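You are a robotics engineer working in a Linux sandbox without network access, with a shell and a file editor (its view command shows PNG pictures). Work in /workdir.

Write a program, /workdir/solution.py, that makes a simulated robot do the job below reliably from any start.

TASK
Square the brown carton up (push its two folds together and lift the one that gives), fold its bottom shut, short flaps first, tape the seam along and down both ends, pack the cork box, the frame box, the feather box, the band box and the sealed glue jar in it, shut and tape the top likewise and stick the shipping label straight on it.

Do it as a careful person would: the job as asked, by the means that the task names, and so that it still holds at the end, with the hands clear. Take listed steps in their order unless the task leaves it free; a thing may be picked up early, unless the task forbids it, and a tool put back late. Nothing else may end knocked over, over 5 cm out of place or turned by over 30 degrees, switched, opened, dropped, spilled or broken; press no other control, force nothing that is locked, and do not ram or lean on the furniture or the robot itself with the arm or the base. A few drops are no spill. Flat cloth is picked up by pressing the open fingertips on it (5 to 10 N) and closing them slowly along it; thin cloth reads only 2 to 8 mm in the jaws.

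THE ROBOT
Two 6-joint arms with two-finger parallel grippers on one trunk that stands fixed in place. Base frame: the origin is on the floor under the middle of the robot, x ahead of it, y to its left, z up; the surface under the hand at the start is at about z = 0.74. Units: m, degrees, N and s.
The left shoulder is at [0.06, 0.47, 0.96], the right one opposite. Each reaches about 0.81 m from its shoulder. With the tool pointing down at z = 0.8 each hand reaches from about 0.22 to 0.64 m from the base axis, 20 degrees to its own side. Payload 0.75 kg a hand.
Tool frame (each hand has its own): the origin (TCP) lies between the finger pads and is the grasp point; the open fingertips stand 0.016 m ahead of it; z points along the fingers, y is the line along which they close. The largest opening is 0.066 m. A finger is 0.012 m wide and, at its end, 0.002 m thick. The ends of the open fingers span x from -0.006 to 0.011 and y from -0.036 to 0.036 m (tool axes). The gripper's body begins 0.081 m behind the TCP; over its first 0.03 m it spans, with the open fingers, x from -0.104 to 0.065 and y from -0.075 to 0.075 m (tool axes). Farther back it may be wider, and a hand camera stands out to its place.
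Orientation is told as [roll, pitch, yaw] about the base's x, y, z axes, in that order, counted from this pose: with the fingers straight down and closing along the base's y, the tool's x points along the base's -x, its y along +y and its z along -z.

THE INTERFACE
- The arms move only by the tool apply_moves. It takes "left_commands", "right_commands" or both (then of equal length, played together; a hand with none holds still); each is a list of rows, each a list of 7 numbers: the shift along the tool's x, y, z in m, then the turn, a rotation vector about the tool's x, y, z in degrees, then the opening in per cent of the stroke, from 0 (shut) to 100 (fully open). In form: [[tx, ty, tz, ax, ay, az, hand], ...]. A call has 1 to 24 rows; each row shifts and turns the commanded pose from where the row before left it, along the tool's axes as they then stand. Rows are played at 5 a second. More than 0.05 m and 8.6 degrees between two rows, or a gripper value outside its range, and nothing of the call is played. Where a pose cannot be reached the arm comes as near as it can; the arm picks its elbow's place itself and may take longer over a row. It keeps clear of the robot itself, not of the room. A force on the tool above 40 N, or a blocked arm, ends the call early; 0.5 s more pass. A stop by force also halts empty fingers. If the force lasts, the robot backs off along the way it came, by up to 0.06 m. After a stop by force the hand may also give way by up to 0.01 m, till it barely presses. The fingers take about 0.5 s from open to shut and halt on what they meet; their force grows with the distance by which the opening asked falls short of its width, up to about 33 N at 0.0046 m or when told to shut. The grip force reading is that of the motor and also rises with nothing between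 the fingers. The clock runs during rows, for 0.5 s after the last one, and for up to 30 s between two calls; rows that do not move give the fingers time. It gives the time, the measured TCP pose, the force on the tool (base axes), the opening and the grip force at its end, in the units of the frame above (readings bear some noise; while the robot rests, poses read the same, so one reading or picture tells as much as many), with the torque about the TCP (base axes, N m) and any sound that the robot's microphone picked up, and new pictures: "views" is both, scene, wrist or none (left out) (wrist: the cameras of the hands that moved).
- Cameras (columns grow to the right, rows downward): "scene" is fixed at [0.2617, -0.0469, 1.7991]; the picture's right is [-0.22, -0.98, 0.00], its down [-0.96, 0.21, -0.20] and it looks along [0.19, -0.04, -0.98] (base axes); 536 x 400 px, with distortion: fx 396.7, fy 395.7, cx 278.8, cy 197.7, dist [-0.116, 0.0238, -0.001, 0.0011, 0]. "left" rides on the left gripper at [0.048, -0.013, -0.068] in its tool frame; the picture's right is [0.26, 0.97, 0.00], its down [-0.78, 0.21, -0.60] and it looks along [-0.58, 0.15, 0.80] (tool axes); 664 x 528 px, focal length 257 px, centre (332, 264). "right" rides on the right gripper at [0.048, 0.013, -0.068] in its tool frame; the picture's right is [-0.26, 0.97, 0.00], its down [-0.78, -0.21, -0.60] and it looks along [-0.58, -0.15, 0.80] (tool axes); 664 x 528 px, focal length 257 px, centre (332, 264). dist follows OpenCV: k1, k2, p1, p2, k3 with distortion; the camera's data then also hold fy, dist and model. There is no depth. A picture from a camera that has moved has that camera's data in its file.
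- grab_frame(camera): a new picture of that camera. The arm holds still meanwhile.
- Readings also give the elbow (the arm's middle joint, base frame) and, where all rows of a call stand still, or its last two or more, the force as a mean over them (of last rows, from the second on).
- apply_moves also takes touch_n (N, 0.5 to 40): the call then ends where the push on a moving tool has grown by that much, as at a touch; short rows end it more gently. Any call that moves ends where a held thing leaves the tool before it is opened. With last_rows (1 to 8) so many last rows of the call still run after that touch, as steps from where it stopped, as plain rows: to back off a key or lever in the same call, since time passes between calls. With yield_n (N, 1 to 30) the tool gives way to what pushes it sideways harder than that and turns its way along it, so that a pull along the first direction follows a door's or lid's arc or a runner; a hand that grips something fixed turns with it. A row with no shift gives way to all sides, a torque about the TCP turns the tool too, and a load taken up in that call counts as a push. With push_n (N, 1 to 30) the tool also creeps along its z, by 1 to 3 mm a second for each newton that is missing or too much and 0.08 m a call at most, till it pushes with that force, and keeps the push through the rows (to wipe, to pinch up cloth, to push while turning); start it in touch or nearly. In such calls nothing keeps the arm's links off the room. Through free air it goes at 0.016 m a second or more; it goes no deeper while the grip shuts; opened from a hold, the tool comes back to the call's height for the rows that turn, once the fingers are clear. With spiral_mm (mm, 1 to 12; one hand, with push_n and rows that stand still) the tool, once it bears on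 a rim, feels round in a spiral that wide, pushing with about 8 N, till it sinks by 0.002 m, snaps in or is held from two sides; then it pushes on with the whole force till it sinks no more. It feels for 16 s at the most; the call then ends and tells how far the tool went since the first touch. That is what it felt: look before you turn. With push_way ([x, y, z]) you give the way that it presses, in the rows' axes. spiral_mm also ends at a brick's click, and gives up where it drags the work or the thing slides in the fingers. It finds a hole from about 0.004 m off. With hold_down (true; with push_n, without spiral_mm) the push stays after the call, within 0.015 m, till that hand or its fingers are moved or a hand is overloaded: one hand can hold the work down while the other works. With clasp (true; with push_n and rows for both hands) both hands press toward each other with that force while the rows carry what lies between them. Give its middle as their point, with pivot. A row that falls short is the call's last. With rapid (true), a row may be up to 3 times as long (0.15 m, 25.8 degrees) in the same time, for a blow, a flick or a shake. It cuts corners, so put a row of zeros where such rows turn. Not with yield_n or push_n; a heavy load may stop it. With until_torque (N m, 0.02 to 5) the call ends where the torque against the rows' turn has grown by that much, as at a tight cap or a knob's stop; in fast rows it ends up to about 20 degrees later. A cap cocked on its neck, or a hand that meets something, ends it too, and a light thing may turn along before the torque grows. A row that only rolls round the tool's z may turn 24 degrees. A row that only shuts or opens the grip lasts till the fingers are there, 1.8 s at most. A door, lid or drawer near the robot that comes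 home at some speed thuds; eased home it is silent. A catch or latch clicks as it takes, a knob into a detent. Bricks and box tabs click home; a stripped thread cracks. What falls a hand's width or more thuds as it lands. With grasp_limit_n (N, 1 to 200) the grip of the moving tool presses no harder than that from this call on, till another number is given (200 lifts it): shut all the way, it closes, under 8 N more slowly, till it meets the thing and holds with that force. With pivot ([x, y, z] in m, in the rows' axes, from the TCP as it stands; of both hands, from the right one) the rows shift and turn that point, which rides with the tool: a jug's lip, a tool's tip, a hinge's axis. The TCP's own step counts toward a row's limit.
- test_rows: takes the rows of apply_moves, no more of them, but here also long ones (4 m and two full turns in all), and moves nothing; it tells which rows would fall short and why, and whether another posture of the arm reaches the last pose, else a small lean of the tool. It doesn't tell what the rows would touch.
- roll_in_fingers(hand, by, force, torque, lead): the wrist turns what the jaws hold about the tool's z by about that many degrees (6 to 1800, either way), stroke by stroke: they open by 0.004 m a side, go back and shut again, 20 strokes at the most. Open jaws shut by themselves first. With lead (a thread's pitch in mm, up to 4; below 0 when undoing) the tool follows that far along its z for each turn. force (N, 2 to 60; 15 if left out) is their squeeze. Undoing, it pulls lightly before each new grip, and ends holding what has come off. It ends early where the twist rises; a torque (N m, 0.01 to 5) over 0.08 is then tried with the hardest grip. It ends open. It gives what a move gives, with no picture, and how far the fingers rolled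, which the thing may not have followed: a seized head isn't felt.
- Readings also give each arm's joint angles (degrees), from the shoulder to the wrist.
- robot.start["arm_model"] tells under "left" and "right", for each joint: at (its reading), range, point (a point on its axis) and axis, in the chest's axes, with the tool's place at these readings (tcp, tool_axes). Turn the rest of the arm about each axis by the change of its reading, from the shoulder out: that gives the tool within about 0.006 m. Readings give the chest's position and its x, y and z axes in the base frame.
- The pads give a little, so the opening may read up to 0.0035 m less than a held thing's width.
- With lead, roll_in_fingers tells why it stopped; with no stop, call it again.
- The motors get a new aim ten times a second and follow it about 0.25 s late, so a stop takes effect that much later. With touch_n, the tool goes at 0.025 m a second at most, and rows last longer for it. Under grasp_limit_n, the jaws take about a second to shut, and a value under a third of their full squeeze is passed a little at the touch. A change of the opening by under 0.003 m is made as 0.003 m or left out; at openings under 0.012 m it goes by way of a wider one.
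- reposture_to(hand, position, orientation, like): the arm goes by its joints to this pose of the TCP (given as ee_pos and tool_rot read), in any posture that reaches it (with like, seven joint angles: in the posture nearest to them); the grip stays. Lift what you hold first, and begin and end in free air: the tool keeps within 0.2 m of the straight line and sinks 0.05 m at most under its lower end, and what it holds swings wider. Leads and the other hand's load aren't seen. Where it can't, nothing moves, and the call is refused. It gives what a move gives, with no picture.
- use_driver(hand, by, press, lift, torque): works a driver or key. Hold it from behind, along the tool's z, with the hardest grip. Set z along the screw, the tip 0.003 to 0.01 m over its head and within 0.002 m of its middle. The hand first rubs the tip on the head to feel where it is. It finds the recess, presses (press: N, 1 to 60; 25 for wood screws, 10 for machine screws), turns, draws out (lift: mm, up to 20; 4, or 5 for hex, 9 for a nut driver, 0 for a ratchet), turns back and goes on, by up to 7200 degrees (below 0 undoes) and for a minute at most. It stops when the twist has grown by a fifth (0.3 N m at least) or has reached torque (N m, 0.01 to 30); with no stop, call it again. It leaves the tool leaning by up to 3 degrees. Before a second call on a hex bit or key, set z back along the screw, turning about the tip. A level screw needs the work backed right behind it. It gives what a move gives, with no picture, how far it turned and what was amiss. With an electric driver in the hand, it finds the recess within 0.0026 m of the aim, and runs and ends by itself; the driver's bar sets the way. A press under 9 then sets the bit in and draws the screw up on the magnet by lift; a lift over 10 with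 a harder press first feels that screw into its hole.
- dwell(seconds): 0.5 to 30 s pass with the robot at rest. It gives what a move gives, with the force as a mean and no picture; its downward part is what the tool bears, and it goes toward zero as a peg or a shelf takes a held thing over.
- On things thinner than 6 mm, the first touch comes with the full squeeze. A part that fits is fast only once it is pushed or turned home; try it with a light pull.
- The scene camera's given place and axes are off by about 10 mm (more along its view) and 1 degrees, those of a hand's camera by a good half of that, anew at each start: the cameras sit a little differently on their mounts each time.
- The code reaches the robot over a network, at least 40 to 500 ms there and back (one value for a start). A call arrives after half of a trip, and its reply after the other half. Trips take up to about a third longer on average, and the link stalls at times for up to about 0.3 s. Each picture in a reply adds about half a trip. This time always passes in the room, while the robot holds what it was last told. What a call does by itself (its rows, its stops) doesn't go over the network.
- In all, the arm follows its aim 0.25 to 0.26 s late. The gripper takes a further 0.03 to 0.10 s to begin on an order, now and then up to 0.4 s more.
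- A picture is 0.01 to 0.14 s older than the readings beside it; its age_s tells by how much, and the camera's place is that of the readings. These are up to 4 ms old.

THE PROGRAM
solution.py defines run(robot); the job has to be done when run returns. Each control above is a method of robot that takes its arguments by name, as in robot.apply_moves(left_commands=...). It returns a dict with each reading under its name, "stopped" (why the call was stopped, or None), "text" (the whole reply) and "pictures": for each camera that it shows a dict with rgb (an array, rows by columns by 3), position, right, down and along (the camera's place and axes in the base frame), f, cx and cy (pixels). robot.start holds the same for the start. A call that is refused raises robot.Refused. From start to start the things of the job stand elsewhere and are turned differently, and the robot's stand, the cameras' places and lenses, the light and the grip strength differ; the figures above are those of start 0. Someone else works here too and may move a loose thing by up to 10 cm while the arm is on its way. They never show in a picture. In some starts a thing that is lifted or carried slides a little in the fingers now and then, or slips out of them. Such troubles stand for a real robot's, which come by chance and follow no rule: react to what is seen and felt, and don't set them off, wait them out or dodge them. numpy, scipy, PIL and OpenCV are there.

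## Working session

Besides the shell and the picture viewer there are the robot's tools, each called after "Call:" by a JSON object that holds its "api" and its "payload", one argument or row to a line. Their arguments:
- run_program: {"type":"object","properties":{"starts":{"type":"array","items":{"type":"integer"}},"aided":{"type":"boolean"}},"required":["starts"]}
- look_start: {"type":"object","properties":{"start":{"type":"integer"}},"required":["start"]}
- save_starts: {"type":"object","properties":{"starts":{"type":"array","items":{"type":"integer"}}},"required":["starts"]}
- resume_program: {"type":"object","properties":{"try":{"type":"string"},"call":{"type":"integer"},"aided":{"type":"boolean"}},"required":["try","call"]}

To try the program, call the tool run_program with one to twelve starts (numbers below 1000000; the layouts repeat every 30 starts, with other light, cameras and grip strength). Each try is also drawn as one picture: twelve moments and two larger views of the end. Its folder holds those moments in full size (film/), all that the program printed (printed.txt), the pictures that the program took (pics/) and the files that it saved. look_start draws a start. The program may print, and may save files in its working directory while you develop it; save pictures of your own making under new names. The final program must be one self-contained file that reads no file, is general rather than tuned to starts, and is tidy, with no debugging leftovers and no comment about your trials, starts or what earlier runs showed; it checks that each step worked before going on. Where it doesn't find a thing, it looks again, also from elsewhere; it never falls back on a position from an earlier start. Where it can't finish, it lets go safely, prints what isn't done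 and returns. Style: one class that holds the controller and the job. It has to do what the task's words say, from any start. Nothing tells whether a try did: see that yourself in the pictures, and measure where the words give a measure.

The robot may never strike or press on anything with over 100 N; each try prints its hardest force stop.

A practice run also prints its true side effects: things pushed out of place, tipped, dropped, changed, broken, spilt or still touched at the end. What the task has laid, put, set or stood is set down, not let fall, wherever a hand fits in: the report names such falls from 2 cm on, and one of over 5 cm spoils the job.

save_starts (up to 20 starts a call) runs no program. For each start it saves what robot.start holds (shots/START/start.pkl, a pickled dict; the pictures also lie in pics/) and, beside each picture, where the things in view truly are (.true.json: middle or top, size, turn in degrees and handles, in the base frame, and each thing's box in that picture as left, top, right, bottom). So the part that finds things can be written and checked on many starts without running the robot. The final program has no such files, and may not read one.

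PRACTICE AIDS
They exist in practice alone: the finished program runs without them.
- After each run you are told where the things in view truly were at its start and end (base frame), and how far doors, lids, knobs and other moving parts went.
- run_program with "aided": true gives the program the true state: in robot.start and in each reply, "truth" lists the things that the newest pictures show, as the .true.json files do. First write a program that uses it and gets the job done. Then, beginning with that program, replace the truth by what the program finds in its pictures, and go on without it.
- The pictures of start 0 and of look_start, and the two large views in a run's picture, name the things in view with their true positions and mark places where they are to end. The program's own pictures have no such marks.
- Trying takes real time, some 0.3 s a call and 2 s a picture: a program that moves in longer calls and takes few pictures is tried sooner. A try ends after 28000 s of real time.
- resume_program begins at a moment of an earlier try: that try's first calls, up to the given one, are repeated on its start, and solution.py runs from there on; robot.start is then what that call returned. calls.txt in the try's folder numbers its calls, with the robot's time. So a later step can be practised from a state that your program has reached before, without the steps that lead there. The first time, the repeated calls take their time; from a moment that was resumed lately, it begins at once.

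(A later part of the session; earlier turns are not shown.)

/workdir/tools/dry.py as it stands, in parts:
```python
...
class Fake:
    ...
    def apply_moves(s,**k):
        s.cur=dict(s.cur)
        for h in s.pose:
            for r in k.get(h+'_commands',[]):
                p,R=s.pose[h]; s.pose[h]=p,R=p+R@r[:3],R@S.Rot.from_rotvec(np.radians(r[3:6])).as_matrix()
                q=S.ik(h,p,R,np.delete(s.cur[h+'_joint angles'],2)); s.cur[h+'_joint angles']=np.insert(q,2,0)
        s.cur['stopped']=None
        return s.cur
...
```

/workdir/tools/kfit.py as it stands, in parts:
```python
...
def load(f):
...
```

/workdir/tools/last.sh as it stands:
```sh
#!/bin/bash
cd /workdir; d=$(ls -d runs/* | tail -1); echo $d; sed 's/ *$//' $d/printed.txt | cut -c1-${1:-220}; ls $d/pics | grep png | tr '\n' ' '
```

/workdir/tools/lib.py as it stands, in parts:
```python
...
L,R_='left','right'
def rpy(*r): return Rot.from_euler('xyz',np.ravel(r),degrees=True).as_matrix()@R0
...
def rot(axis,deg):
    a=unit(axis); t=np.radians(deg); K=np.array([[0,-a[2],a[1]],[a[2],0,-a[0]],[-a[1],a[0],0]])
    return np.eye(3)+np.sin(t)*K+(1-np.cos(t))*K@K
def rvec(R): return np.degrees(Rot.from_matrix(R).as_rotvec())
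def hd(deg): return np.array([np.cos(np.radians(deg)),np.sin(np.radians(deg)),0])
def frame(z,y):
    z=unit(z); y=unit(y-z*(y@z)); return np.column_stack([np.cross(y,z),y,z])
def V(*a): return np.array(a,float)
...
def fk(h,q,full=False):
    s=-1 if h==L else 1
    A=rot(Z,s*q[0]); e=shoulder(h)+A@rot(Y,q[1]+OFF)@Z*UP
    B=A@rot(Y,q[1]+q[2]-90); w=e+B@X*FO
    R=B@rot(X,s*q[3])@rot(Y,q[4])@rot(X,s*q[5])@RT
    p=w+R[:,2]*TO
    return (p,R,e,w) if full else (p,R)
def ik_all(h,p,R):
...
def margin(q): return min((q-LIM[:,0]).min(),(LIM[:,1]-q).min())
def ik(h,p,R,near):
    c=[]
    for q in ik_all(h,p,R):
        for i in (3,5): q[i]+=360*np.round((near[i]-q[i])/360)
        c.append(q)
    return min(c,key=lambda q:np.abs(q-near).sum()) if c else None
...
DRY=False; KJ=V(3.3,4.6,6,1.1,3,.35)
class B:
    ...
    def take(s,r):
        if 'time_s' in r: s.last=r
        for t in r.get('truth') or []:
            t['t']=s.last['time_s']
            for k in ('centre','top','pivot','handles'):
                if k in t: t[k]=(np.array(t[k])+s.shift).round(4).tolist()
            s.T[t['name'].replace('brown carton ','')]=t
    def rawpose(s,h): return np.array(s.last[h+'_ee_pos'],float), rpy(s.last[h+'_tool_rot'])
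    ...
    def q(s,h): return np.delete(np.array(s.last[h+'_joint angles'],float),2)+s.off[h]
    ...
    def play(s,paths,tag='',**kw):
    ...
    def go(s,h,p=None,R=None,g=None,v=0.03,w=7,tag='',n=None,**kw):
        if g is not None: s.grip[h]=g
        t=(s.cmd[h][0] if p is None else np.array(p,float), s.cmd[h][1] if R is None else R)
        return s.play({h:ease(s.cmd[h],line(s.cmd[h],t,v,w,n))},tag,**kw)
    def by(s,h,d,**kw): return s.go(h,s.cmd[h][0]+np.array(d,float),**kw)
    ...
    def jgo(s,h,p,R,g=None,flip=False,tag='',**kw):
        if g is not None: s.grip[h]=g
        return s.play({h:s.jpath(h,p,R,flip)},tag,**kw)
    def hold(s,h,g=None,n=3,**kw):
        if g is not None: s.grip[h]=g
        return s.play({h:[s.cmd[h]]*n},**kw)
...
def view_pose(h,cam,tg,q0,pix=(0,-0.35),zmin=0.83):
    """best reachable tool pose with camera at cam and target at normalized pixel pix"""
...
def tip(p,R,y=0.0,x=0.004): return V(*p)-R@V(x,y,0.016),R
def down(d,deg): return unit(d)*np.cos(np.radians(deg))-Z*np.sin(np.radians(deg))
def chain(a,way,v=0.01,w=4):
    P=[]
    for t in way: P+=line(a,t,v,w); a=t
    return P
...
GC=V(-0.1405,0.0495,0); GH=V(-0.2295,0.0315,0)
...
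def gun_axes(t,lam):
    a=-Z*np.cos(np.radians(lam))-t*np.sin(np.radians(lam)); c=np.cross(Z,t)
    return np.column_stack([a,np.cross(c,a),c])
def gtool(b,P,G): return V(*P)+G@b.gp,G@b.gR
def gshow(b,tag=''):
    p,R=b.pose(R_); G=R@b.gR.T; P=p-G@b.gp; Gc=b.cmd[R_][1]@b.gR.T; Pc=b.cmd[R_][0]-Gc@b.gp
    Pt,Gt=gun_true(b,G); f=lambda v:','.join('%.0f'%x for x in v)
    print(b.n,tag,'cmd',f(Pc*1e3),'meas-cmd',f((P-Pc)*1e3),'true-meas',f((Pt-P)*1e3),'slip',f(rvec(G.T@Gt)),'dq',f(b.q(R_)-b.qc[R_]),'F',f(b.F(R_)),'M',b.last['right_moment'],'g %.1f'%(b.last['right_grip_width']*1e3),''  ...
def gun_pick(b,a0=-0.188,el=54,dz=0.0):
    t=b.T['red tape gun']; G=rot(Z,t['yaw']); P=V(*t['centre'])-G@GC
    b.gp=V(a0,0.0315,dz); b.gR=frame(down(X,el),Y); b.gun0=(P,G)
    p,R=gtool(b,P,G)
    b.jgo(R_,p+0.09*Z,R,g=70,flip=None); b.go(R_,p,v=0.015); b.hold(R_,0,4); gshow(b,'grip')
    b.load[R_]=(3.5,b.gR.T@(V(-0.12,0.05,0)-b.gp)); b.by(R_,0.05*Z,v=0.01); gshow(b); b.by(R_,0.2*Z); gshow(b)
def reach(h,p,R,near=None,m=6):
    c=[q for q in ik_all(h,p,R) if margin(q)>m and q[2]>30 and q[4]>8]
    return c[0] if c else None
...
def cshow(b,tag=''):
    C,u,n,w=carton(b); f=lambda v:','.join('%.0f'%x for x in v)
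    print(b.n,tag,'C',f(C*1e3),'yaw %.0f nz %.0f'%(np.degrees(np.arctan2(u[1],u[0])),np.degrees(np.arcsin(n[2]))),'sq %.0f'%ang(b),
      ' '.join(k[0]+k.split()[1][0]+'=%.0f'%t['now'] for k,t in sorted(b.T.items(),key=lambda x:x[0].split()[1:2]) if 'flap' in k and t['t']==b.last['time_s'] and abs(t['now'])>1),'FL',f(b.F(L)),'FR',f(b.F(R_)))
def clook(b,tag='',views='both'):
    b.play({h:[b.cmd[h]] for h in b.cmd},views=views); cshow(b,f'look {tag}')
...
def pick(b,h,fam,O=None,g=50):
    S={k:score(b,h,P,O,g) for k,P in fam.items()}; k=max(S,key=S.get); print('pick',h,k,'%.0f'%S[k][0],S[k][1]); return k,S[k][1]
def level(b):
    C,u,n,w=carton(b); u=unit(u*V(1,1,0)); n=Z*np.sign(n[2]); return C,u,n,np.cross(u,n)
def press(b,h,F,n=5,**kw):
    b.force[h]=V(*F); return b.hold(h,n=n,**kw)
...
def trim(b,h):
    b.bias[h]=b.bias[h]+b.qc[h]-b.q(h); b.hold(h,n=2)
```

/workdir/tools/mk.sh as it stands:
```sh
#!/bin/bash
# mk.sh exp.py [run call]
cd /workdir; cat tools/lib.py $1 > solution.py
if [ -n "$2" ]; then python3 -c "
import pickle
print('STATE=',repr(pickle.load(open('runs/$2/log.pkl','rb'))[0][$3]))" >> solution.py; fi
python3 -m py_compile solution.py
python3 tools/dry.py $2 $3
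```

```bash
cd /workdir; python3 - <<'E'
s=open('tools/lib.py').read()
a=s.index('def gun_pick'); e=s.index('def reach')
s=s[:a]+'''def gun_pick(b,a0=-0.186,el=50,dz=-0.009):
    t=b.T['red tape gun']; G=rot(Z,t['yaw']); P=V(*t['centre'])-G@GC
    b.gp=V(a0,0.033,dz); b.gR=frame(down(X,el),-Y); b.gun0=(P,G)
    p,R=gtool(b,P,G)
    b.jgo(R_,p+0.09*Z,R,g=70,flip=None); b.go(R_,p+0.02*Z,v=0.015); trim(b,R_); b.go(R_,p,v=0.005); b.hold(R_,0,4)
    b.load[R_]=(3,b.gR.T@(V(-0.12,0.05,0)-b.gp)); b.by(R_,0.05*Z,v=0.01); b.by(R_,0.2*Z,views='scene'); gshow(b); b.fat[R_]=b.gR.T@-b.gp
def gun_put(b):
    p,R=gtool(b,*b.gun0); b.jgo(R_,p+0.2*Z,R,flip=None); b.go(R_,p+0.02*Z); trim(b,R_); b.go(R_,p,v=0.005); del b.load[R_]; b.hold(R_,n=2); b.hold(R_,70,2); b.by(R_,0.1*Z); b.fat[R_]=V(0,0,0.016); b.bias[R_]*=0; del b.gp
'''+s[e:]+'''
def flap_pt(C,d,half,hz,a,r,off):
    e=Z*np.cos(np.radians(a))+d*np.sin(np.radians(a)); o=Z*np.sin(np.radians(a))-d*np.cos(np.radians(a))
    return C-half*d+hz*Z+r*e+off*o
def long_flaps(b,C,t):
    c=np.cross(Z,t)
    Rl=frame(down(-t,57),c); Rr=frame(down(-c,52),-Z)
    al=lambda a,r,s,y: tip(flap_pt(C,c,.0767,.0505,a,r,.002)+s*t,Rl,y=y)
    k,f=pick(b,L,{k:[tip(C+.08*Z+x*c,frame(down(-t,57),k*c)) for x in (-.07,0)] for k in (1,-1)}); Rl=frame(down(-t,57),k*c); yl=-0.033*k
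    k,fr=pick(b,R_,{k:[tip(C+.08*Z+x*c,frame(down(-c,52),k*Z)) for x in (.12,.04)] for k in (1,-1)}); Rr=frame(down(-c,52),k*Z)
    ar=lambda a,r: tip(flap_pt(C,-c,.0767,.0505,a,r,.002)-0.0*t,Rr,y=0.033*k)
    b.jgo(L,*al(0,.11,0,0),g=60,flip=f); b.jgo(R_,*ar(-25,.062),g=100,flip=fr); b.go(L,*al(0,.03,0,0),v=0.015); b.hold(L,0,2); b.go(R_,*ar(-15,.062))
    for a0 in (-10,15,40,65):
        b.play({R_:[ar(a,np.interp(a,(30,90),(0.062,.052))) for a in np.arange(a0+5,a0+26,5)]}); cshow(b,a0+25)
    press(b,R_,-10*Z-3*c); clook(b)
    b.hold(L,40,2); b.go(L,*al(0,.05,.055,0),v=.015); b.go(L,*al(-5,.062,.055,yl),g=100,v=.01)
    for a0 in (-10,15,40,65):
        b.play({L:[al(a,np.interp(a,(40,90),(0.062,.044)),.055,yl) for a in np.arange(a0+5,a0+26,5)]}); cshow(b,a0+25)
    press(b,L,-18*Z); clook(b)
    press(b,R_,0*Z); b.by(R_,0.04*Z+0.04*c); b.by(R_,0.05*Z+0.08*c); clook(b)
'''
open('tools/lib.py','w').write(s)
E
cat > exp/e39.py <<'E'
def main(b):
    b.verbose=False
    b.jgo(L,V(0.3,0.25,1.05),rpy(0,0,-60))
    C,u,n,w=level(b); G=C+0.0767*w+0.11*Z; R=frame(down(-u,65),-w)
    b.jgo(R_,G+0.05*Z,R,g=60); b.go(R_,G,v=0.015); b.hold(R_,0,2); b.by(R_,0.015*Z)
    Q=rot(Z,-210-np.degrees(np.arctan2(u[1],u[0]))); C1=V(0.39,-0.08,C[2]); b.go(R_,C1+0.015*Z+Q@(G-C),Q@R,w=4); b.by(R_,-0.017*Z); b.hold(R_,60,2); b.by(R_,0.05*Z); b.by(R_,-0.1*Y); clook(b,views='scene')
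    C,u,n,w=level(b)
    if DRY: C,u=C1,hd(150)
    long_flaps(b,C,u)
    b.jgo(R_,V(0.35,-0.55,1.05),rpy(0,0,0)); clook(b); gun_pick(b)
E
V=1 tools/mk.sh exp/e39.py 036_start0 197 | grep -E "pick|ERR"
```

```text
DRY pick left 1 18 False
DRY pick right 1 31 False
```

Call:
{"api": "resume_program", "payload": {
  "try": "036_start0",
  "call": 197,
  "aided": true
}}

```text
start 0: the program ran to its end; ended at 509 s after 46 calls; force stops 0; side effects: order carton back bottom is still touched; order carton front bottom is still touched; order gun is still touched; picture: runs/057_start0/film.png
truly, at the start (base frame, m): brown carton middle [0.39, -0.174, 0.742], turned -68.0 degrees; cork box middle [0.325, 0.031, 0.753], turned 174.0 degrees; brown carton inside top [0.348, -0.191, 0.818], turned -68.0 degrees; frame box middle [0.448, 0.032, 0.76], turned 171.0 degrees; feather box middle [0.336, 0.216, 0.755], turned 150.0 degrees; band box middle [0.481, 0.24, 0.754], turned 179.0 degrees; sealed glue jar middle [0.467, 0.149, 0.759], turned -27.0 degrees; shipping label middle [0.568, 0.125, 0.815], turned -110.0 degrees; brown carton left bottom flap middle [0.3, -0.178, 0.748], turned to 0.0 degrees (shut 90.0, open 0.0); brown carton left wall middle [0.378, -0.146, 0.748], turned to 2.0 degrees (shut 90.0, open 0.0); brown carton front bottom flap middle [0.307, -0.208, 0.742], turned to 0.0 degrees (shut 90.0, open 0.0); brown carton left top flap middle [0.457, -0.115, 0.748], turned to 0.0 degrees (shut 90.0, open 0.0); brown carton front top flap middle [0.472, -0.141, 0.742], turned to 0.0 degrees (shut 90.0, open 0.0); brown carton back bottom flap middle [0.363, -0.347, 0.751], turned to 0.0 degrees (shut 90.0, open 0.0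); brown carton back wall middle [0.446, -0.313, 0.751], turned to 178.0 degrees (shut 90.0, open 0.0); label feeder middle [0.593, 0.116, 0.777], turned -110.0 degrees
truly, at the end (base frame, m): brown carton middle [0.436, -0.008, 0.866], turned 154.0 degrees; cork box middle [0.315, 0.128, 0.753], turned 159.0 degrees; brown carton inside top [0.402, -0.077, 0.911], turned 154.0 degrees; frame box middle [0.393, 0.291, 0.76], turned 172.0 degrees; feather box middle [0.336, 0.216, 0.755], turned 150.0 degrees; band box middle [0.481, 0.24, 0.754], turned 179.0 degrees; sealed glue jar middle [0.467, 0.149, 0.759], turned -27.0 degrees; shipping label middle [0.568, 0.125, 0.815], turned -110.0 degrees; brown carton right bottom flap middle [0.337, -0.046, 0.912], turned to 91.0 degrees (shut 90.0, open 0.0); red tape gun middle [0.472, -0.524, 1.017], turned 14.0 degrees; brown carton right wall middle [0.303, -0.028, 0.866], turned to 87.6 degrees (shut 90.0, open 0.0); brown carton back bottom flap middle [0.379, -0.109, 0.917], turned to 89.6 degrees (shut 90.0, open 0.0); brown carton front bottom flap middle [0.419, -0.042, 0.917], turned to 90.4 degrees (shut 90.0, open 0.0); brown carton back wall middle [0.362, -0.143, 0.866], turned to 92.4 degrees (shut 90.0, open 0.0); brown carton left bottom flap middle [0.461, -0.105, 0.911], turned to 93.7 degrees (shut 90.0, open 0.0); brown carton back top flap middle [0.362, -0.143, 0.778], turned to -0.6 degrees (shut 90.0, open 0.0)
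truly, parts that move: brown carton left bottom flap turns from 90 (shut) to 0 (open) degrees: 0 at the start, -9.6 to 159.6 on the way, 93.7 at the end; brown carton left wall turns from 90 (shut) to 0 (open) degrees: 2 at the start, 2 to 135 on the way, 87.4 at the end; brown carton front bottom flap turns from 90 (shut) to 0 (open) degrees: 0 at the start, -2 to 90.4 on the way, 90.4 at the end; brown carton left top flap turns from 90 (shut) to 0 (open) degrees: 0 at the start, -0.7 to 0 on the way, -0.7 at the end; brown carton front top flap turns from 90 (shut) to 0 (open) degrees: 0 at the start, 0 to 2 on the way, 2 at the end; brown carton back bottom flap turns from 90 (shut) to 0 (open) degrees: 0 at the start, -2.6 to 90.4 on the way, 89.6 at the end; brown carton back wall turns from 90 (shut) to 0 (open) degrees: 178 at the start, 45 to 178 on the way, 92.4 at the end; brown carton back top flap turns from 90 (shut) to 0 (open) degrees: 0 at the start, -0.6 to 1.5 on the way, -0.6 at the end
```

```bash
cd /workdir; tools/last.sh 170 | head -50
```

```text
runs/057_start0
209 look  C 394,-82,868 yaw 151 nz -90 sq 87 lb=94 fb=-1 rb=91 FL 5,-5,2 FR 4,6,2
pick left 1 16 False
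pick right 1 33 False
215 15 C 401,-81,869 yaw 154 nz -90 sq 87 lb=94 bb=13 rb=91 ft=2 FL 2,3,3 FR -4,-9,3
216 40 C 403,-79,868 yaw 154 nz -90 sq 87 lb=94 bb=37 rb=91 FL 1,2,4 FR -6,-8,5
217 65 C 403,-79,868 yaw 154 nz -90 sq 87 lb=94 bb=62 rb=91 FL 2,2,4 FR -2,-6,6
218 90 C 403,-79,868 yaw 154 nz -90 sq 87 lb=94 bb=86 rb=90 FL 3,0,4 FR 1,1,10
220 look  C 403,-80,868 yaw 154 nz -90 sq 88 lb=94 bb=90 rb=90 bt=1 FL 3,-1,3 FR 3,-1,17
224 15 C 403,-80,868 yaw 154 nz -90 sq 87 lb=94 fb=11 bb=90 rb=90 bt=1 FL -5,15,-2 FR 2,-4,16
225 40 C 403,-80,868 yaw 154 nz -90 sq 87 lb=94 fb=35 bb=90 rb=90 bt=1 FL -4,16,0 FR 2,-3,16
226 65 C 403,-80,868 yaw 154 nz -90 sq 87 lb=94 fb=58 bb=90 rb=90 bt=1 FL 2,-1,8 FR 2,-0,17
227 90 C 403,-80,868 yaw 154 nz -90 sq 87 lb=94 fb=78 bb=90 rb=90 bt=1 FL 1,-5,8 FR 4,0,17
229 look  C 403,-80,868 yaw 154 nz -90 sq 88 lb=94 fb=90 bb=90 rb=91 bt=1 FL 4,-10,17 FR 4,2,14
233 look  C 404,-78,868 yaw 154 nz -90 sq 88 lb=94 fb=90 bb=90 rb=91 FL 3,-6,22 FR 4,5,-0
235 look  C 404,-78,868 yaw 154 nz -90 sq 88 lb=94 fb=90 bb=90 rb=91 FL 3,-6,21 FR -5,2,-4
243  cmd 629,-538,1021 meas-cmd -3,-6,-1 true-meas -1,1,1 slip -0,-0,1 dq -1,-0,1,-0,-1,-0 F 1,-1,-9 M [-0.21, 0.06, -0.13] g 21.8

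238_left.png 238_right.png 238_scene.png 251_scene.png 262_left.png 262_right.png 262_scene.png 271_left.png 271_right.png 271_scene.png 275_left.png 275_right.png 275_scene.png 277_left.png 277_right.png 277_scene.png 285_scene.png 
```

```bash
cd /workdir; cat >> tools/lib.py <<'E'
def tape(b,C,t,l0=-45,l1=72):
    T=C+0.0523*Z; c=np.cross(Z,t); E=0.1085; r=0.0125
    at=lambda s,z,lam,y=0: gtool(b,T+s*t+z*Z+y*c,gun_axes(t,lam))
    k,f=pick(b,R_,{0:[at(-.13,-.04,l0),at(-.1,0,-10),at(-.1,0,10),at(.1,0,10),at(.12,-.06,l1)]})
    b.jgo(R_,*at(-E-0.04,0.03,l0,0.1),flip=f); b.go(R_,*at(-E-0.025,-0.035,l0)); trim(b,R_); clook(b,views='scene'); gshow(b)
    b.go(R_,*at(-E-r,-0.035,l0),v=0.003); gshow(b)
    for F in (4,7,10): press(b,R_,F*t); gshow(b,F)
    cshow(b); b.go(R_,*at(-E-r,-0.004,l0),v=0.003); gshow(b)
    P=[]
    for a in np.arange(5,91,5):
        nn=-t*np.cos(np.radians(a))+Z*np.sin(np.radians(a)); P.append(at(-E+r*(nn@t)+0.006*a/90,-0.004*(1-a/90)+r*nn[2],l0+(5-l0)*a/90)+(0,-(10+a/15)*nn))
    b.play({R_:P[:9]}); gshow(b); b.play({R_:P[9:]}); gshow(b); b.go(R_,*at(-0.04,r,5),v=0.005); gshow(b); clook(b)
    press(b,L,0*Z); b.by(L,0.03*Z+0.03*t); b.by(L,-0.12*c); Rl=frame(down(rot(Z,50)@c,55),np.cross(Z,rot(Z,50)@c)); Rl=Rl if Rl[:,1]@b.cmd[L][1][:,1]>0 else Rl@rot(Z,180)
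    b.go(R_,*at(0.098,r,10),v=0.006); gshow(b); cshow(b)
    p=T-0.066*c-0.0*t; b.go(L,*tip(p+0.03*Z,Rl),g=0); b.go(L,*tip(p,Rl),v=0.005); press(b,L,-20*Z); clook(b)
    P=[]
    for a in np.arange(5,91,5):
        nn=Z*np.cos(np.radians(a))+t*np.sin(np.radians(a)); P.append(at(E+r*(nn@t)-0.006*(1-a/90),-0.004*a/90+r*nn[2],10+(l1-10)*a/90)+(0,-(16-a/15)*nn))
    b.play({R_:P[:9]}); gshow(b); b.play({R_:P[9:]}); gshow(b); cshow(b)
    for z in (-0.03,-0.058): b.go(R_,*at(E+r,z,l1),v=0.003); gshow(b); cshow(b)
    press(b,R_,-3*t)
    for l in (55,45,40,35,30):
        b.go(R_,*at(E+r,-0.058,l),w=3); gshow(b,l)
        if 'snap' in b.last['text']: break
    b.force[R_]=0*Z; b.by(R_,0.03*t); b.by(R_,0.08*Z); press(b,L,0*Z); b.by(L,0.04*Z-0.08*c); clook(b)
E
cat > exp/e40.py <<'E'
def main(b):
    b.verbose=False
    C,u,n,w=level(b); tape(b,C,u)
    b.by(R_,0.2*w); gun_put(b); T=C+0.0523*Z
    for s in (1,-1):
        b.jgo(R_,V(0.35,-0.4,1.05),rpy(0,0,0)); b.jgo(R_,*view_pose(R_,T+0.24*s*u+0.08*w+0.12*Z,T+0.09*s*u,b.q(R_),zmin=0.95,pix=(0,-0.55)),g=100,flip=None); clook(b)
E
V=1 tools/mk.sh exp/e40.py 057_start0 243 | grep -E "pick|ERR"
```

```text
DRY pick right 0 -99 False
DRY ERR RuntimeError('no ik right [ 0.6351 -0.2944  1.0587] []') [171, 382, 359, 153, 146]
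```

```bash
cd /workdir; sed -i 's/b.jgo(R_,\*at(-E-0.04,0.03,l0,0.1),flip=f); b.go(R_,\*at(-E-0.025,-0.035,l0))/b.jgo(R_,*at(-E-0.03,0.04,0,0.1),flip=f); b.go(R_,*at(-E-0.025,-0.035,l0))/' tools/lib.py; sed -i 's/tape(b,C,u)/tape(b,C,u,-30)/' exp/e40.py; V=1 tools/mk.sh exp/e40.py 057_start0 243 | grep -E "pick|ERR"
cat > tmp/s1.py <<'E'
import sys; sys.path.insert(0,'tools')
from lib import *
class b: pass
def path(T,u,l0,l1):
    at=lambda s,z,l: gtool(b,T+s*u+z*Z,gun_axes(u,l))
    W=[at(-.13,-.035,l0),at(-.119,0,l0),at(-.1,.0125,5),at(.1,.0125,10),at(.119,0,l1),at(.119,-.06,l1),at(.119,-.06,35)]
    return [W[0]]+chain(W[0],W[1:],0.04,10)
def sc(P):
    m=99; prev=None
    for t in P:
        Q=ik_all(R_,*t)
        if not Q: return -99
        q=Q[0]; m=min(m,margin(q),(q[2]-25)*0.7,abs(q[4])*1.5-8)
        if prev is not None and np.abs(q-prev).max()>150: m=-50
        prev=q
        if m<-5: break
    return m
b.gp=V(-0.186,0.033,-.009)
for el in (50,60,70):
  b.gR=frame(down(X,el),-Y)
  for l0,l1 in ((-30,70),(-50,75)):
    print(el,l0,l1)
    for x,y in ((.36,-.1),(.40,-.1),(.44,-.1),(.40,-.16),(.40,-.04)):
        print('  ',x,y,' '.join('%d:%d'%(th,m) for th in range(110,190,10) for m in [min(sc(path(V(x,y,z),hd(th),l0,l1)) for z in (.92,.847))] if m>0))
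E
python3 tmp/s1.py
```

```text
DRY pick right 0 -5 False
DRY ERR RuntimeError('unreachable  right row 7 [ 0.6362 -0.1833  1.0301] None') [171, 382, 359, 141, 99]
50 -30 70
   0.36 -0.1 130:0 140:16 150:25 160:6
   0.4 -0.1 130:1 140:17 150:13
   0.44 -0.1 130:1 140:17
   0.4 -0.16 120:1 130:16 140:25 150:16
   0.4 -0.04 140:3 150:6
50 -50 75
   0.36 -0.1 140:11 150:13
   0.4 -0.1 140:12
   0.44 -0.1 140:4
   0.4 -0.16 130:11 140:18
   0.4 -0.04 
60 -30 70
   0.36 -0.1 130:2 140:2 150:2 160:1
   0.4 -0.1 130:3 140:3 150:2
   0.44 -0.1 130:5 140:5 150:3
   0.4 -0.16 120:1 130:2 140:1 150:1
   0.4 -0.04 140:7 150:6
60 -50 75
   0.36 -0.1 130:2 140:2 150:2
   0.4 -0.1 130:3 140:3 150:2
   0.44 -0.1 130:5 140:5
   0.4 -0.16 120:1 130:2 140:1 150:1
   0.4 -0.04 140:6 150:6
70 -30 70
   0.36 -0.1 
   0.4 -0.1 
   0.44 -0.1 
   0.4 -0.16 
   0.4 -0.04 
70 -50 75
   0.36 -0.1 
   0.4 -0.1 
   0.44 -0.1 
   0.4 -0.16 
   0.4 -0.04 
```

```bash
cd /workdir; sed -i 's/tape(b,C,u,-30)/tape(b,C,u,-15)/' exp/e40.py; V=1 tools/mk.sh exp/e40.py 057_start0 243 | grep -E "pick|ERR"
```

```text
DRY pick right 0 17 False
DRY ERR RuntimeError('unreachable  left row 3 [0.4059 0.0185 0.9615] [  52.1757   22.4207   84.6798    1.6901   38.5869 -182.6044]') [171, 382, 369, 141, 99]
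```

```bash
cd /workdir; python3 - <<'E'
s=open('tools/lib.py').read()
s=s.replace("; Rl=Rl if Rl[:,1]@b.cmd[L][1][:,1]>0 else Rl@rot(Z,180)","").replace("b.go(L,*tip(p+0.03*Z,Rl),g=0); b.go(L,*tip(p,Rl)","b.jgo(L,*tip(p+0.03*Z,Rl),g=0); b.go(L,*tip(p,Rl)")
open('tools/lib.py','w').write(s)
E
V=1 tools/mk.sh exp/e40.py 057_start0 243 | grep -E "pick|ERR"
```

```text
DRY pick right 0 17 False
DRY ERR clearance 263 (np.float64(-0.037), 'hands')
DRY ERR clearance 264 (np.float64(-0.007), 'hands')
DRY ERR clearance 265 (np.float64(-0.006), 'hands')
DRY ERR clearance 266 (np.float64(-0.006), 'hands')
DRY ERR clearance 267 (np.float64(-0.006), 'hands')
DRY ERR clearance 276 (np.float64(-0.001), 'hands')
DRY ERR clearance 291 (np.float64(-0.063), 'red tape gun', 'right')
```

```bash
cd /workdir; python3 - <<'E'
s=open('tools/lib.py').read()
s=s.replace("b.by(L,-0.12*c); Rl=frame(down(rot(Z,50)@c,55),np.cross(Z,rot(Z,50)@c))","b.by(L,-0.2*c); Rl=frame(down(rot(Z,35)@c,45),np.cross(Z,rot(Z,35)@c))").replace("b.jgo(L,*tip(p+0.03*Z,Rl),g=0); b.go(L,*tip(p,Rl)","b.jgo(L,*tip(p+0.03*Z+0.1*Y,Rl),g=0); b.go(L,*tip(p+0.02*Z,Rl)); b.go(L,*tip(p,Rl)")
open('tools/lib.py','w').write(s)
E
V=1 tools/mk.sh exp/e40.py 057_start0 243 | grep -E "pick|ERR"
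```

```text
DRY pick right 0 17 False
DRY ERR clearance 292 (np.float64(-0.063), 'red tape gun', 'right')
```

Call:
{"api": "resume_program", "payload": {
  "try": "057_start0",
  "call": 243,
  "aided": true
}}

```text
start 0: the program ran to its end; ended at 634 s after 55 calls; force stops 0; side effects: order frames on the floor; order carton front bottom is still touched; picture: runs/058_start0/film.png
truly, at the start (base frame, m): brown carton middle [0.39, -0.174, 0.742], turned -68.0 degrees; cork box middle [0.325, 0.031, 0.753], turned 174.0 degrees; brown carton inside top [0.348, -0.191, 0.818], turned -68.0 degrees; frame box middle [0.448, 0.032, 0.76], turned 171.0 degrees; feather box middle [0.336, 0.216, 0.755], turned 150.0 degrees; band box middle [0.481, 0.24, 0.754], turned 179.0 degrees; sealed glue jar middle [0.467, 0.149, 0.759], turned -27.0 degrees; shipping label middle [0.568, 0.125, 0.815], turned -110.0 degrees; brown carton left bottom flap middle [0.3, -0.178, 0.748], turned to 0.0 degrees (shut 90.0, open 0.0); brown carton left wall middle [0.378, -0.146, 0.748], turned to 2.0 degrees (shut 90.0, open 0.0); brown carton front bottom flap middle [0.307, -0.208, 0.742], turned to 0.0 degrees (shut 90.0, open 0.0); brown carton left top flap middle [0.457, -0.115, 0.748], turned to 0.0 degrees (shut 90.0, open 0.0); brown carton front top flap middle [0.472, -0.141, 0.742], turned to 0.0 degrees (shut 90.0, open 0.0); brown carton back bottom flap middle [0.363, -0.347, 0.751], turned to 0.0 degrees (shut 90.0, open 0.0); brown carton back wall middle [0.446, -0.313, 0.751], turned to 178.0 degrees (shut 90.0, open 0.0); label feeder middle [0.593, 0.116, 0.777], turned -110.0 degrees
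truly, at the end (base frame, m): brown carton middle [0.487, -0.06, 0.945], turned 20.0 degrees; cork box middle [0.356, 0.231, 0.753], turned 166.0 degrees; brown carton inside top [0.503, 0.026, 0.932], turned 20.0 degrees; feather box middle [0.353, 0.286, 0.755], turned 166.0 degrees; band box middle [0.481, 0.24, 0.754], turned 179.0 degrees; shipping label middle [0.569, 0.126, 0.815], turned -110.0 degrees; brown carton front bottom flap middle [0.45, 0.012, 0.947], turned to 49.0 degrees (shut 90.0, open 0.0); brown carton right bottom flap middle [0.516, 0.033, 0.996], turned to 88.8 degrees (shut 90.0, open 0.0); brown carton back bottom flap middle [0.51, 0.079, 0.919], turned to 52.6 degrees (shut 90.0, open 0.0); brown carton left bottom flap middle [0.486, 0.022, 0.863], turned to 92.1 degrees (shut 90.0, open 0.0); brown carton front top flap middle [0.552, -0.12, 0.933], turned to 0.6 degrees (shut 90.0, open 0.0); brown carton right wall middle [0.562, 0.006, 1.027], turned to 92.4 degrees (shut 90.0, open 0.0); brown carton back wall middle [0.583, 0.052, 0.903], turned to 87.6 degrees (shut 90.0, open 0.0); brown carton left wall middle [0.509, -0.014, 0.821], turned to 92.4 degrees (shut 90.0, open 0.0); brown carton right top flap middle [0.623, -0.052, 1.016], turned to 0.4 degrees (shut 90.0, open 0.0); brown carton left top flap middle [0.571, -0.071, 0.811], turned to 1.2 degrees (shut 90.0, open 0.0)
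truly, parts that move: brown carton left bottom flap turns from 90 (shut) to 0 (open) degrees: 0 at the start, 0 to 94 on the way, 92.1 at the end; brown carton left wall turns from 90 (shut) to 0 (open) degrees: 2 at the start, 2 to 92.4 on the way, 92.4 at the end; brown carton front bottom flap turns from 90 (shut) to 0 (open) degrees: 0 at the start, -1.4 to 90.4 on the way, 49 at the end; brown carton left top flap turns from 90 (shut) to 0 (open) degrees: 0 at the start, -0.7 to 8.9 on the way, 1.2 at the end; brown carton front top flap turns from 90 (shut) to 0 (open) degrees: 0 at the start, 0 to 0.6 on the way, 0.6 at the end; brown carton back bottom flap turns from 90 (shut) to 0 (open) degrees: 0 at the start, -2 to 90.4 on the way, 52.6 at the end; brown carton back wall turns from 90 (shut) to 0 (open) degrees: 178 at the start, 87.6 to 178 on the way, 87.6 at the end; brown carton right bottom flap turns from 90 (shut) to 0 (open) degrees: 91.3 at the start, 88.8 to 91.3 on the way, 88.8 at the end
```

```bash
cd /workdir; tools/last.sh 170 | head -70
```

```text
runs/058_start0
pick right 0 17 False
248 look  C 404,-78,868 yaw 154 nz -90 sq 88 lb=94 fb=90 bb=90 rb=91 FL 2,-6,24 FR -7,-2,-5
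248  cmd 523,-137,886 meas-cmd 2,-1,1 true-meas 3,-7,4 slip -3,-1,-0 dq -0,-0,-0,-0,0,0 F -7,-2,-5 M [-0.04, -0.12, -0.12] g 21.8
249  cmd 512,-132,886 meas-cmd -0,-2,-9 true-meas 6,-0,4 slip 2,0,-0 dq 0,1,0,-0,-0,0 F 14,4,-2 M [-0.1, 0.13, 0.13] g 21.8
250 4 cmd 512,-132,886 meas-cmd -4,3,-8 true-meas 3,-9,4 slip -5,-1,0 dq 1,0,1,0,-0,-1 F 14,4,-3 M [-0.1, -0.06, -0.04] g 21.8
251 7 cmd 512,-132,886 meas-cmd -5,3,-8 true-meas 2,-8,4 slip -4,-1,-0 dq 1,0,1,0,-0,-1 F 13,3,-5 M [-0.15, -0.52, -0.14] g 21.8
NOTE 252 ['heard: rip']
252 10 cmd 512,-132,886 meas-cmd -5,3,-7 true-meas 4,-3,3 slip -1,-0,-0 dq 1,0,1,0,0,-2 F 9,-0,-5 M [-0.15, -0.79, -0.23] g 21.8
252  C 404,-78,868 yaw 154 nz -90 sq 88 lb=94 fb=90 bb=90 rb=91 FL 1,-5,22 FR 9,-0,-5
253  cmd 512,-132,917 meas-cmd -5,6,1 true-meas 6,-3,3 slip -1,0,0 dq 1,-0,0,0,0,-2 F -9,-5,-8 M [-0.09, -0.6, -0.06] g 21.8
NOTE 254 ['heard: rip']
254  cmd 506,-129,927 meas-cmd -2,-5,-23 true-meas 4,-1,5 slip 1,0,-0 dq 0,1,1,-1,-0,-2 F 16,3,-1 M [-0.24, -0.46, 0.12] g 21.8
255  cmd 495,-124,933 meas-cmd 3,-21,-36 true-meas 3,-2,5 slip -1,0,-0 dq -1,2,2,-1,-0,-2 F 13,3,-2 M [-0.21, -0.28, 0.14] g 21.8
256  cmd 439,-96,933 meas-cmd 32,-43,-31 true-meas 25,-16,6 slip -3,-1,8 dq -2,2,2,-3,-1,-6 F 19,0,-2 M [-0.69, -1.63, 0.32] g 24.2
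257 look  C 402,-79,869 yaw 153 nz -89 sq 88 lb=94 fb=90 bb=90 rb=91 FL -2,-3,24 FR 20,0,-2
NOTE 260 ['heard: snap, thud']
262  cmd 316,-35,933 meas-cmd -7,-13,-32 true-meas 11,13,2 slip -1,6,-0 dq -0,1,3,1,-0,-0 F 4,7,-3 M [0.26, 0.04, 0.01] g 21.8
262  C 407,96,883 yaw 145 nz -78 sq 91 lb=94 fb=53 bb=71 rb=90 FL 4,-6,1 FR 4,7,-3
267 look  C 521,-38,868 yaw -79 nz -7 sq 90 lb=92 fb=49 bb=57 rb=89 FL 1,-0,5 FR 4,8,-3
268  cmd 301,-27,927 meas-cmd 8,-20,-21 true-meas -19,-27,10 slip -2,-10,-1 dq -2,1,2,1,0,1 F 1,-3,-4 M [0.25, 0.24, 0.11] g 21.8
269  cmd 295,-25,917 meas-cmd 14,-15,-7 true-meas -20,-26,6 slip -1,-10,-0 dq -2,-0,1,0,0,1 F 2,-7,-3 M [0.19, 0.4, 0.16] g 21.8
269  C 521,-38,868 yaw -78 nz -7 sq 90 lb=92 fb=49 bb=58 rb=89 FL 0,-2,4 FR 2,-7,-3
270  cmd 295,-25,891 meas-cmd 14,-17,-7 true-meas -22,-26,5 slip -1,-10,-1 dq -2,0,1,1,1,1 F 0,1,-1 M [0.14, 0.29, -0.03] g 21.8
270  C 521,-37,868 yaw -78 nz -7 sq 90 lb=92 fb=49 bb=58 rb=89 FL 1,1,5 FR 0,1,-1
271  cmd 295,-25,863 meas-cmd 14,-16,-6 true-meas -22,-26,4 slip -0,-10,-1 dq -2,0,1,0,0,1 F 0,1,-2 M [0.22, 0.17, -0.2] g 21.8
271  C 521,-37,867 yaw -77 nz -7 sq 90 lb=92 fb=49 bb=58 rb=89 FL 1,0,4 FR 0,1,-2
273 55 cmd 295,-25,863 meas-cmd 4,-8,-7 true-meas -19,-27,6 slip -1,-10,-1 dq -0,0,1,-0,0,1 F -1,8,-6 M [0.18, 0.05, -0.1] g 21.8
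274 45 cmd 295,-25,863 meas-cmd 5,-7,-8 true-meas -18,-28,9 slip -0,-10,-0 dq -1,0,1,-1,-0,1 F -0,9,-6 M [0.17, 0.03, -0.13] g 21.8
275 40 cmd 295,-25,863 meas-cmd 5,-7,-7 true-meas -18,-29,9 slip -2,-10,-1 dq -0,0,1,-1,0,1 F -1,10,-5 M [0.1, 0.05, -0.15] g 21.8
276 35 cmd 295,-25,863 meas-cmd 3,-7,-7 true-meas -17,-28,8 slip -0,-10,-1 dq -0,0,1,-1,-0,1 F 0,9,-5 M [0.11, 0.05, -0.15] g 21.8
277 30 cmd 295,-25,863 meas-cmd 5,-7,-6 true-meas -16,-28,9 slip -1,-10,-0 dq -0,0,1,-2,-0,1 F -0,8,-4 M [0.04, 0.08, -0.19] g 21.8
282 look  C 537,-9,923 yaw 14 nz -8 sq 92 lb=92 fb=48 bb=53 rb=89 FL 3,-8,-2 FR -1,0,-9
295 look  C 539,-7,925 yaw 19 nz -7 sq 92 lb=92 fb=49 bb=53 rb=89 FL 3,-8,-2 FR 1,-8,-1
298 look  C 540,-7,926 yaw 20 nz -7 sq 92 lb=92 fb=49 bb=53 rb=89 lt=1 FL 3,-7,-2 FR -3,0,1

289_scene.png 294_scene.png 303_left.png 303_right.png 303_scene.png 313_left.png 313_right.png 313_scene.png 328_left.png 328_right.png 328_scene.png 342_left.png 342_right.png 342_scene.png 345_left.png 345_right.png 345_scene.png 
```

```bash
cd /workdir; cat > exp/e41.py <<'E'
def run(robot):
    b=B(robot,0); out=[]
    def goq(Q,n=1):
        args={}
        for h in Q:
            t=fk(h,Q[h]); rows=[]
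            q0=ik(h,*b.raw[h],Q[h])
            for i in range(1,n+1):
                t=fk(h,q0+(Q[h]-q0)*i/n); p0,Ra=b.raw[h]; rows.append([*map(float,Ra.T@(t[0]-p0)),*map(float,rvec(Ra.T@t[1])),100.]); b.raw[h]=t
            args[h+'_commands']=rows
        b.take(robot.apply_moves(**args))
        out.append({h:(Q[h].copy(),ik(h,*b.rawpose(h),Q[h]),b.q(h)-b.off[h],b.F(h),np.array(b.last[h+'_moment']),b.last['time_s']) for h in Q})
    for q in (V(40,-10,100,10,60,20),V(40,35,55,-30,50,-20)):
        goq({L:q,R_:q},16)
        for d in [0,0,.4,.8,1.2,1.6,2,2.4,2.8,3.2,3.2,2.8,2.4,2,1.6,1.2,.8,.4,0,-.4,-.8]: goq({L:q+d,R_:q+d})
        goq({L:q-.8,R_:q-.8},24); goq({L:q-.8,R_:q-.8},24)
        for d,n in ((2,1),(-2,2),(6,4),(-6,6),(6,12),(-6,24)): goq({L:q+d,R_:q+d},n+1 if n<12 else n); goq({L:q+d,R_:q+d})
    pickle.dump(out,open('out.pkl','wb'))
E
sed -i 's/((2,1),(-2,2),(6,4),(-6,6),(6,12),(-6,24))/((1.5,1),(-1.5,1),(5,3),(-5,5),(5,12),(-5,24))/' exp/e41.py; cat tools/lib.py exp/e41.py > solution.py; python3 -c "
import sys; sys.path.insert(0,'tools')
from lib import *
for q in (V(40,-10,100,10,60,20),V(40,35,55,-30,50,-20)):
  for d in (-5,5): print(fk(L,q+d)[0])
"
```

```text
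[0.3929 0.2195 1.1767]
[0.2966 0.1672 1.0251]
[0.644  0.16   1.1527]
[0.548  0.0798 0.9335]
```

```bash
cd /workdir; sed -i 's/V(40,-10/V(25,-10/; s/V(40,35/V(28,35/' exp/e41.py; cat tools/lib.py exp/e41.py > solution.py
```

```text
(no output)
```

Call:
{"api": "run_program", "payload": {
  "starts": [0,7,10],
  "aided": true
}}

```text
start 0: the program ran to its end; ended at 104 s after 72 calls; force stops 0; side effects: none; picture: runs/059_start0/film.png
truly, at the start (base frame, m): brown carton middle [0.39, -0.174, 0.742], turned -68.0 degrees; cork box middle [0.325, 0.031, 0.753], turned 174.0 degrees; brown carton inside top [0.348, -0.191, 0.818], turned -68.0 degrees; frame box middle [0.448, 0.032, 0.76], turned 171.0 degrees; feather box middle [0.336, 0.216, 0.755], turned 150.0 degrees; band box middle [0.481, 0.24, 0.754], turned 179.0 degrees; sealed glue jar middle [0.467, 0.149, 0.759], turned -27.0 degrees; shipping label middle [0.568, 0.125, 0.815], turned -110.0 degrees; brown carton left bottom flap middle [0.3, -0.178, 0.748], turned to 0.0 degrees (shut 90.0, open 0.0); brown carton left wall middle [0.378, -0.146, 0.748], turned to 2.0 degrees (shut 90.0, open 0.0); brown carton front bottom flap middle [0.307, -0.208, 0.742], turned to 0.0 degrees (shut 90.0, open 0.0); brown carton left top flap middle [0.457, -0.115, 0.748], turned to 0.0 degrees (shut 90.0, open 0.0); brown carton front top flap middle [0.472, -0.141, 0.742], turned to 0.0 degrees (shut 90.0, open 0.0); brown carton back bottom flap middle [0.363, -0.347, 0.751], turned to 0.0 degrees (shut 90.0, open 0.0); brown carton back wall middle [0.446, -0.313, 0.751], turned to 178.0 degrees (shut 90.0, open 0.0); label feeder middle [0.593, 0.116, 0.777],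 turned -110.0 degrees
truly, at the end (base frame, m): brown carton middle [0.39, -0.174, 0.742], turned -68.0 degrees; cork box middle [0.325, 0.031, 0.753], turned 174.0 degrees; brown carton inside top [0.348, -0.191, 0.818], turned -68.0 degrees; frame box middle [0.448, 0.032, 0.76], turned 171.0 degrees; feather box middle [0.336, 0.216, 0.755], turned 150.0 degrees; band box middle [0.481, 0.24, 0.754], turned 179.0 degrees; sealed glue jar middle [0.467, 0.149, 0.759], turned -27.0 degrees; shipping label middle [0.568, 0.125, 0.815], turned -110.0 degrees; light switch rocker middle [0.935, 0.4, 1.193], turned to 7.0 degrees (shut -7.0, open 7.0); leaflet middle [0.813, -0.256, 0.873], turned -87.0 degrees; label feeder middle [0.593, 0.116, 0.777], turned -110.0 degrees; brown carton back top flap middle [0.528, -0.28, 0.751], turned to 0.0 degrees (shut 90.0, open 0.0)
truly, parts that move: brown carton left bottom flap turns from 90 (shut) to 0 (open) degrees: 0 at the start, 0 to 0 on the way, 0 at the end; brown carton left wall turns from 90 (shut) to 0 (open) degrees: 2 at the start, 2 to 2 on the way, 2 at the end; brown carton front bottom flap turns from 90 (shut) to 0 (open) degrees: 0 at the start, 0 to 0 on the way, 0 at the end; brown carton left top flap turns from 90 (shut) to 0 (open) degrees: 0 at the start, 0 to 0 on the way, 0 at the end; brown carton front top flap turns from 90 (shut) to 0 (open) degrees: 0 at the start, 0 to 0 on the way, 0 at the end; brown carton back bottom flap turns from 90 (shut) to 0 (open) degrees: 0 at the start, 0 to 0 on the way, 0 at the end; brown carton back wall turns from 90 (shut) to 0 (open) degrees: 178 at the start, 178 to 178 on the way, 178 at the end; brown carton back top flap turns from 90 (shut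) to 0 (open) degrees: 0 at the start, 0 to 0 on the way, 0 at the end

start 7: the program ran to its end; ended at 105 s after 72 calls; force stops 0; side effects: none; picture: runs/059_start7/film.png
truly, at the start (base frame, m): brown carton middle [0.49, -0.071, 0.742], turned -74.0 degrees; cork box middle [0.389, 0.16, 0.753], turned 11.0 degrees; brown carton inside top [0.447, -0.083, 0.818], turned -74.0 degrees; frame box middle [0.503, 0.174, 0.76], turned -95.0 degrees; feather box middle [0.387, 0.259, 0.755], turned -92.0 degrees; band box middle [0.463, 0.343, 0.754], turned -97.0 degrees; sealed glue jar middle [0.594, 0.348, 0.759], turned 126.0 degrees; shipping label middle [0.657, 0.172, 0.815], turned -98.0 degrees; brown carton left bottom flap middle [0.4, -0.065, 0.748], turned to 0.0 degrees (shut 90.0, open 0.0); brown carton front bottom flap middle [0.404, -0.095, 0.742], turned to 0.0 degrees (shut 90.0, open 0.0); brown carton left wall middle [0.482, -0.042, 0.748], turned to 2.0 degrees (shut 90.0, open 0.0); brown carton back bottom flap middle [0.445, -0.239, 0.751], turned to 0.0 degrees (shut 90.0, open 0.0); brown carton back wall middle [0.53, -0.215, 0.751], turned to 178.0 degrees (shut 90.0, open 0.0); brown carton left top flap middle [0.564, -0.019, 0.748], turned to 0.0 degrees (shut 90.0, open 0.0); brown carton front top flap middle [0.575, -0.047, 0.742], turned to 0.0 degrees (shut 90.0, open 0.0); brown carton back top flap middle [0.616, -0.191, 0.751], turned to 0.0 degrees (shut 90.0, open 0.0)
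truly, at the end (base frame, m): brown carton middle [0.49, -0.071, 0.742], turned -74.0 degrees; cork box middle [0.389, 0.16, 0.753], turned 11.0 degrees; brown carton inside top [0.447, -0.083, 0.818], turned -74.0 degrees; frame box middle [0.503, 0.174, 0.76], turned -95.0 degrees; feather box middle [0.387, 0.259, 0.755], turned -92.0 degrees; band box middle [0.463, 0.343, 0.754], turned -97.0 degrees; sealed glue jar middle [0.594, 0.348, 0.759], turned 126.0 degrees; shipping label middle [0.657, 0.172, 0.815], turned -98.0 degrees; leaflet middle [0.834, -0.219, 0.873], turned -95.0 degrees; light switch rocker middle [0.985, 0.5, 1.193], turned to 7.0 degrees (shut -7.0, open 7.0); label feeder middle [0.683, 0.169, 0.777], turned -98.0 degrees; brown carton back top flap middle [0.616, -0.191, 0.751], turned to 0.0 degrees (shut 90.0, open 0.0); red tape gun middle [0.499, -0.398, 0.769], turned 16.0 degrees; brown carton back wall middle [0.53, -0.215, 0.751], turned to 178.0 degrees (shut 90.0, open 0.0)
truly, parts that move: brown carton left bottom flap turns from 90 (shut) to 0 (open) degrees: 0 at the start, 0 to 0 on the way, 0 at the end; brown carton front bottom flap turns from 90 (shut) to 0 (open) degrees: 0 at the start, 0 to 0 on the way, 0 at the end; brown carton left wall turns from 90 (shut) to 0 (open) degrees: 2 at the start, 2 to 2 on the way, 2 at the end; brown carton back bottom flap turns from 90 (shut) to 0 (open) degrees: 0 at the start, 0 to 0 on the way, 0 at the end; brown carton back wall turns from 90 (shut) to 0 (open) degrees: 178 at the start, 178 to 178 on the way, 178 at the end; brown carton left top flap turns from 90 (shut) to 0 (open) degrees: 0 at the start, 0 to 0 on the way, 0 at the end; brown carton front top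 flap turns from 90 (shut) to 0 (open) degrees: 0 at the start, 0 to 0 on the way, 0 at the end; brown carton back top flap turns from 90 (shut) to 0 (open) degrees: 0 at the start, 0 to 0 on the way, 0 at the end

start 10: the program ran to its end; ended at 112 s after 72 calls; force stops 0; side effects: none; picture: runs/059_start10/film.png
truly, at the start (base frame, m): brown carton middle [0.416, -0.167, 0.742], turned -86.0 degrees; cork box middle [0.355, 0.126, 0.753], turned -147.0 degrees; brown carton inside top [0.372, -0.171, 0.819], turned -86.0 degrees; frame box middle [0.477, 0.074, 0.76], turned -26.0 degrees; feather box middle [0.342, 0.014, 0.755], turned -4.0 degrees; band box middle [0.461, 0.192, 0.754], turned 15.0 degrees; sealed glue jar middle [0.641, 0.237, 0.759], turned 19.0 degrees; shipping label middle [0.581, 0.022, 0.815], turned -89.0 degrees; brown carton left bottom flap middle [0.329, -0.144, 0.748], turned to 0.0 degrees (shut 90.0, open 0.0); brown carton left wall middle [0.414, -0.137, 0.748], turned to 2.0 degrees (shut 90.0, open 0.0); brown carton front bottom flap middle [0.328, -0.174, 0.742], turned to -0.0 degrees (shut 90.0, open 0.0); brown carton back bottom flap middle [0.339, -0.324, 0.751], turned to 0.0 degrees (shut 90.0, open 0.0); brown carton back wall middle [0.428, -0.317, 0.751], turned to 178.0 degrees (shut 90.0, open 0.0); brown carton left top flap middle [0.499, -0.131, 0.748], turned to 0.0 degrees (shut 90.0, open 0.0); brown carton front top flap middle [0.505, -0.16, 0.742], turned to -0.0 degrees (shut 90.0, open 0.0); brown carton back top flap middle [0.516, -0.31, 0.751], turned to 0.0 degrees (shut 90.0, open 0.0)
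truly, at the end (base frame, m): brown carton middle [0.416, -0.167, 0.742], turned -86.0 degrees; cork box middle [0.355, 0.126, 0.753], turned -147.0 degrees; brown carton inside top [0.372, -0.171, 0.819], turned -86.0 degrees; frame box middle [0.477, 0.074, 0.76], turned -26.0 degrees; feather box middle [0.342, 0.014, 0.755], turned -4.0 degrees; band box middle [0.461, 0.192, 0.754], turned 15.0 degrees; sealed glue jar middle [0.641, 0.237, 0.759], turned 19.0 degrees; shipping label middle [0.581, 0.022, 0.815], turned -89.0 degrees; light switch rocker middle [0.934, 0.4, 1.193], turned to 7.0 degrees (shut -7.0, open 7.0); leaflet middle [0.715, -0.267, 0.873], turned -89.0 degrees; brown carton back top flap middle [0.516, -0.31, 0.751], turned to 0.0 degrees (shut 90.0, open 0.0); label feeder middle [0.607, 0.023, 0.777], turned -89.0 degrees
truly, parts that move: brown carton left bottom flap turns from 90 (shut) to 0 (open) degrees: 0 at the start, 0 to 0 on the way, 0 at the end; brown carton left wall turns from 90 (shut) to 0 (open) degrees: 2 at the start, 2 to 2 on the way, 2 at the end; brown carton front bottom flap turns from 90 (shut) to 0 (open) degrees: -0 at the start, -0 to -0 on the way, -0 at the end; brown carton back bottom flap turns from 90 (shut) to 0 (open) degrees: 0 at the start, 0 to 0 on the way, 0 at the end; brown carton back wall turns from 90 (shut) to 0 (open) degrees: 178 at the start, 178 to 178 on the way, 178 at the end; brown carton left top flap turns from 90 (shut) to 0 (open) degrees: 0 at the start, 0 to 0 on the way, 0 at the end; brown carton front top flap turns from 90 (shut) to 0 (open) degrees: -0 at the start, -0 to -0 on the way, -0 at the end; brown carton back top flap turns from 90 (shut) to 0 (open) degrees: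 0 at the start, 0 to 0 on the way, 0 at the end
```

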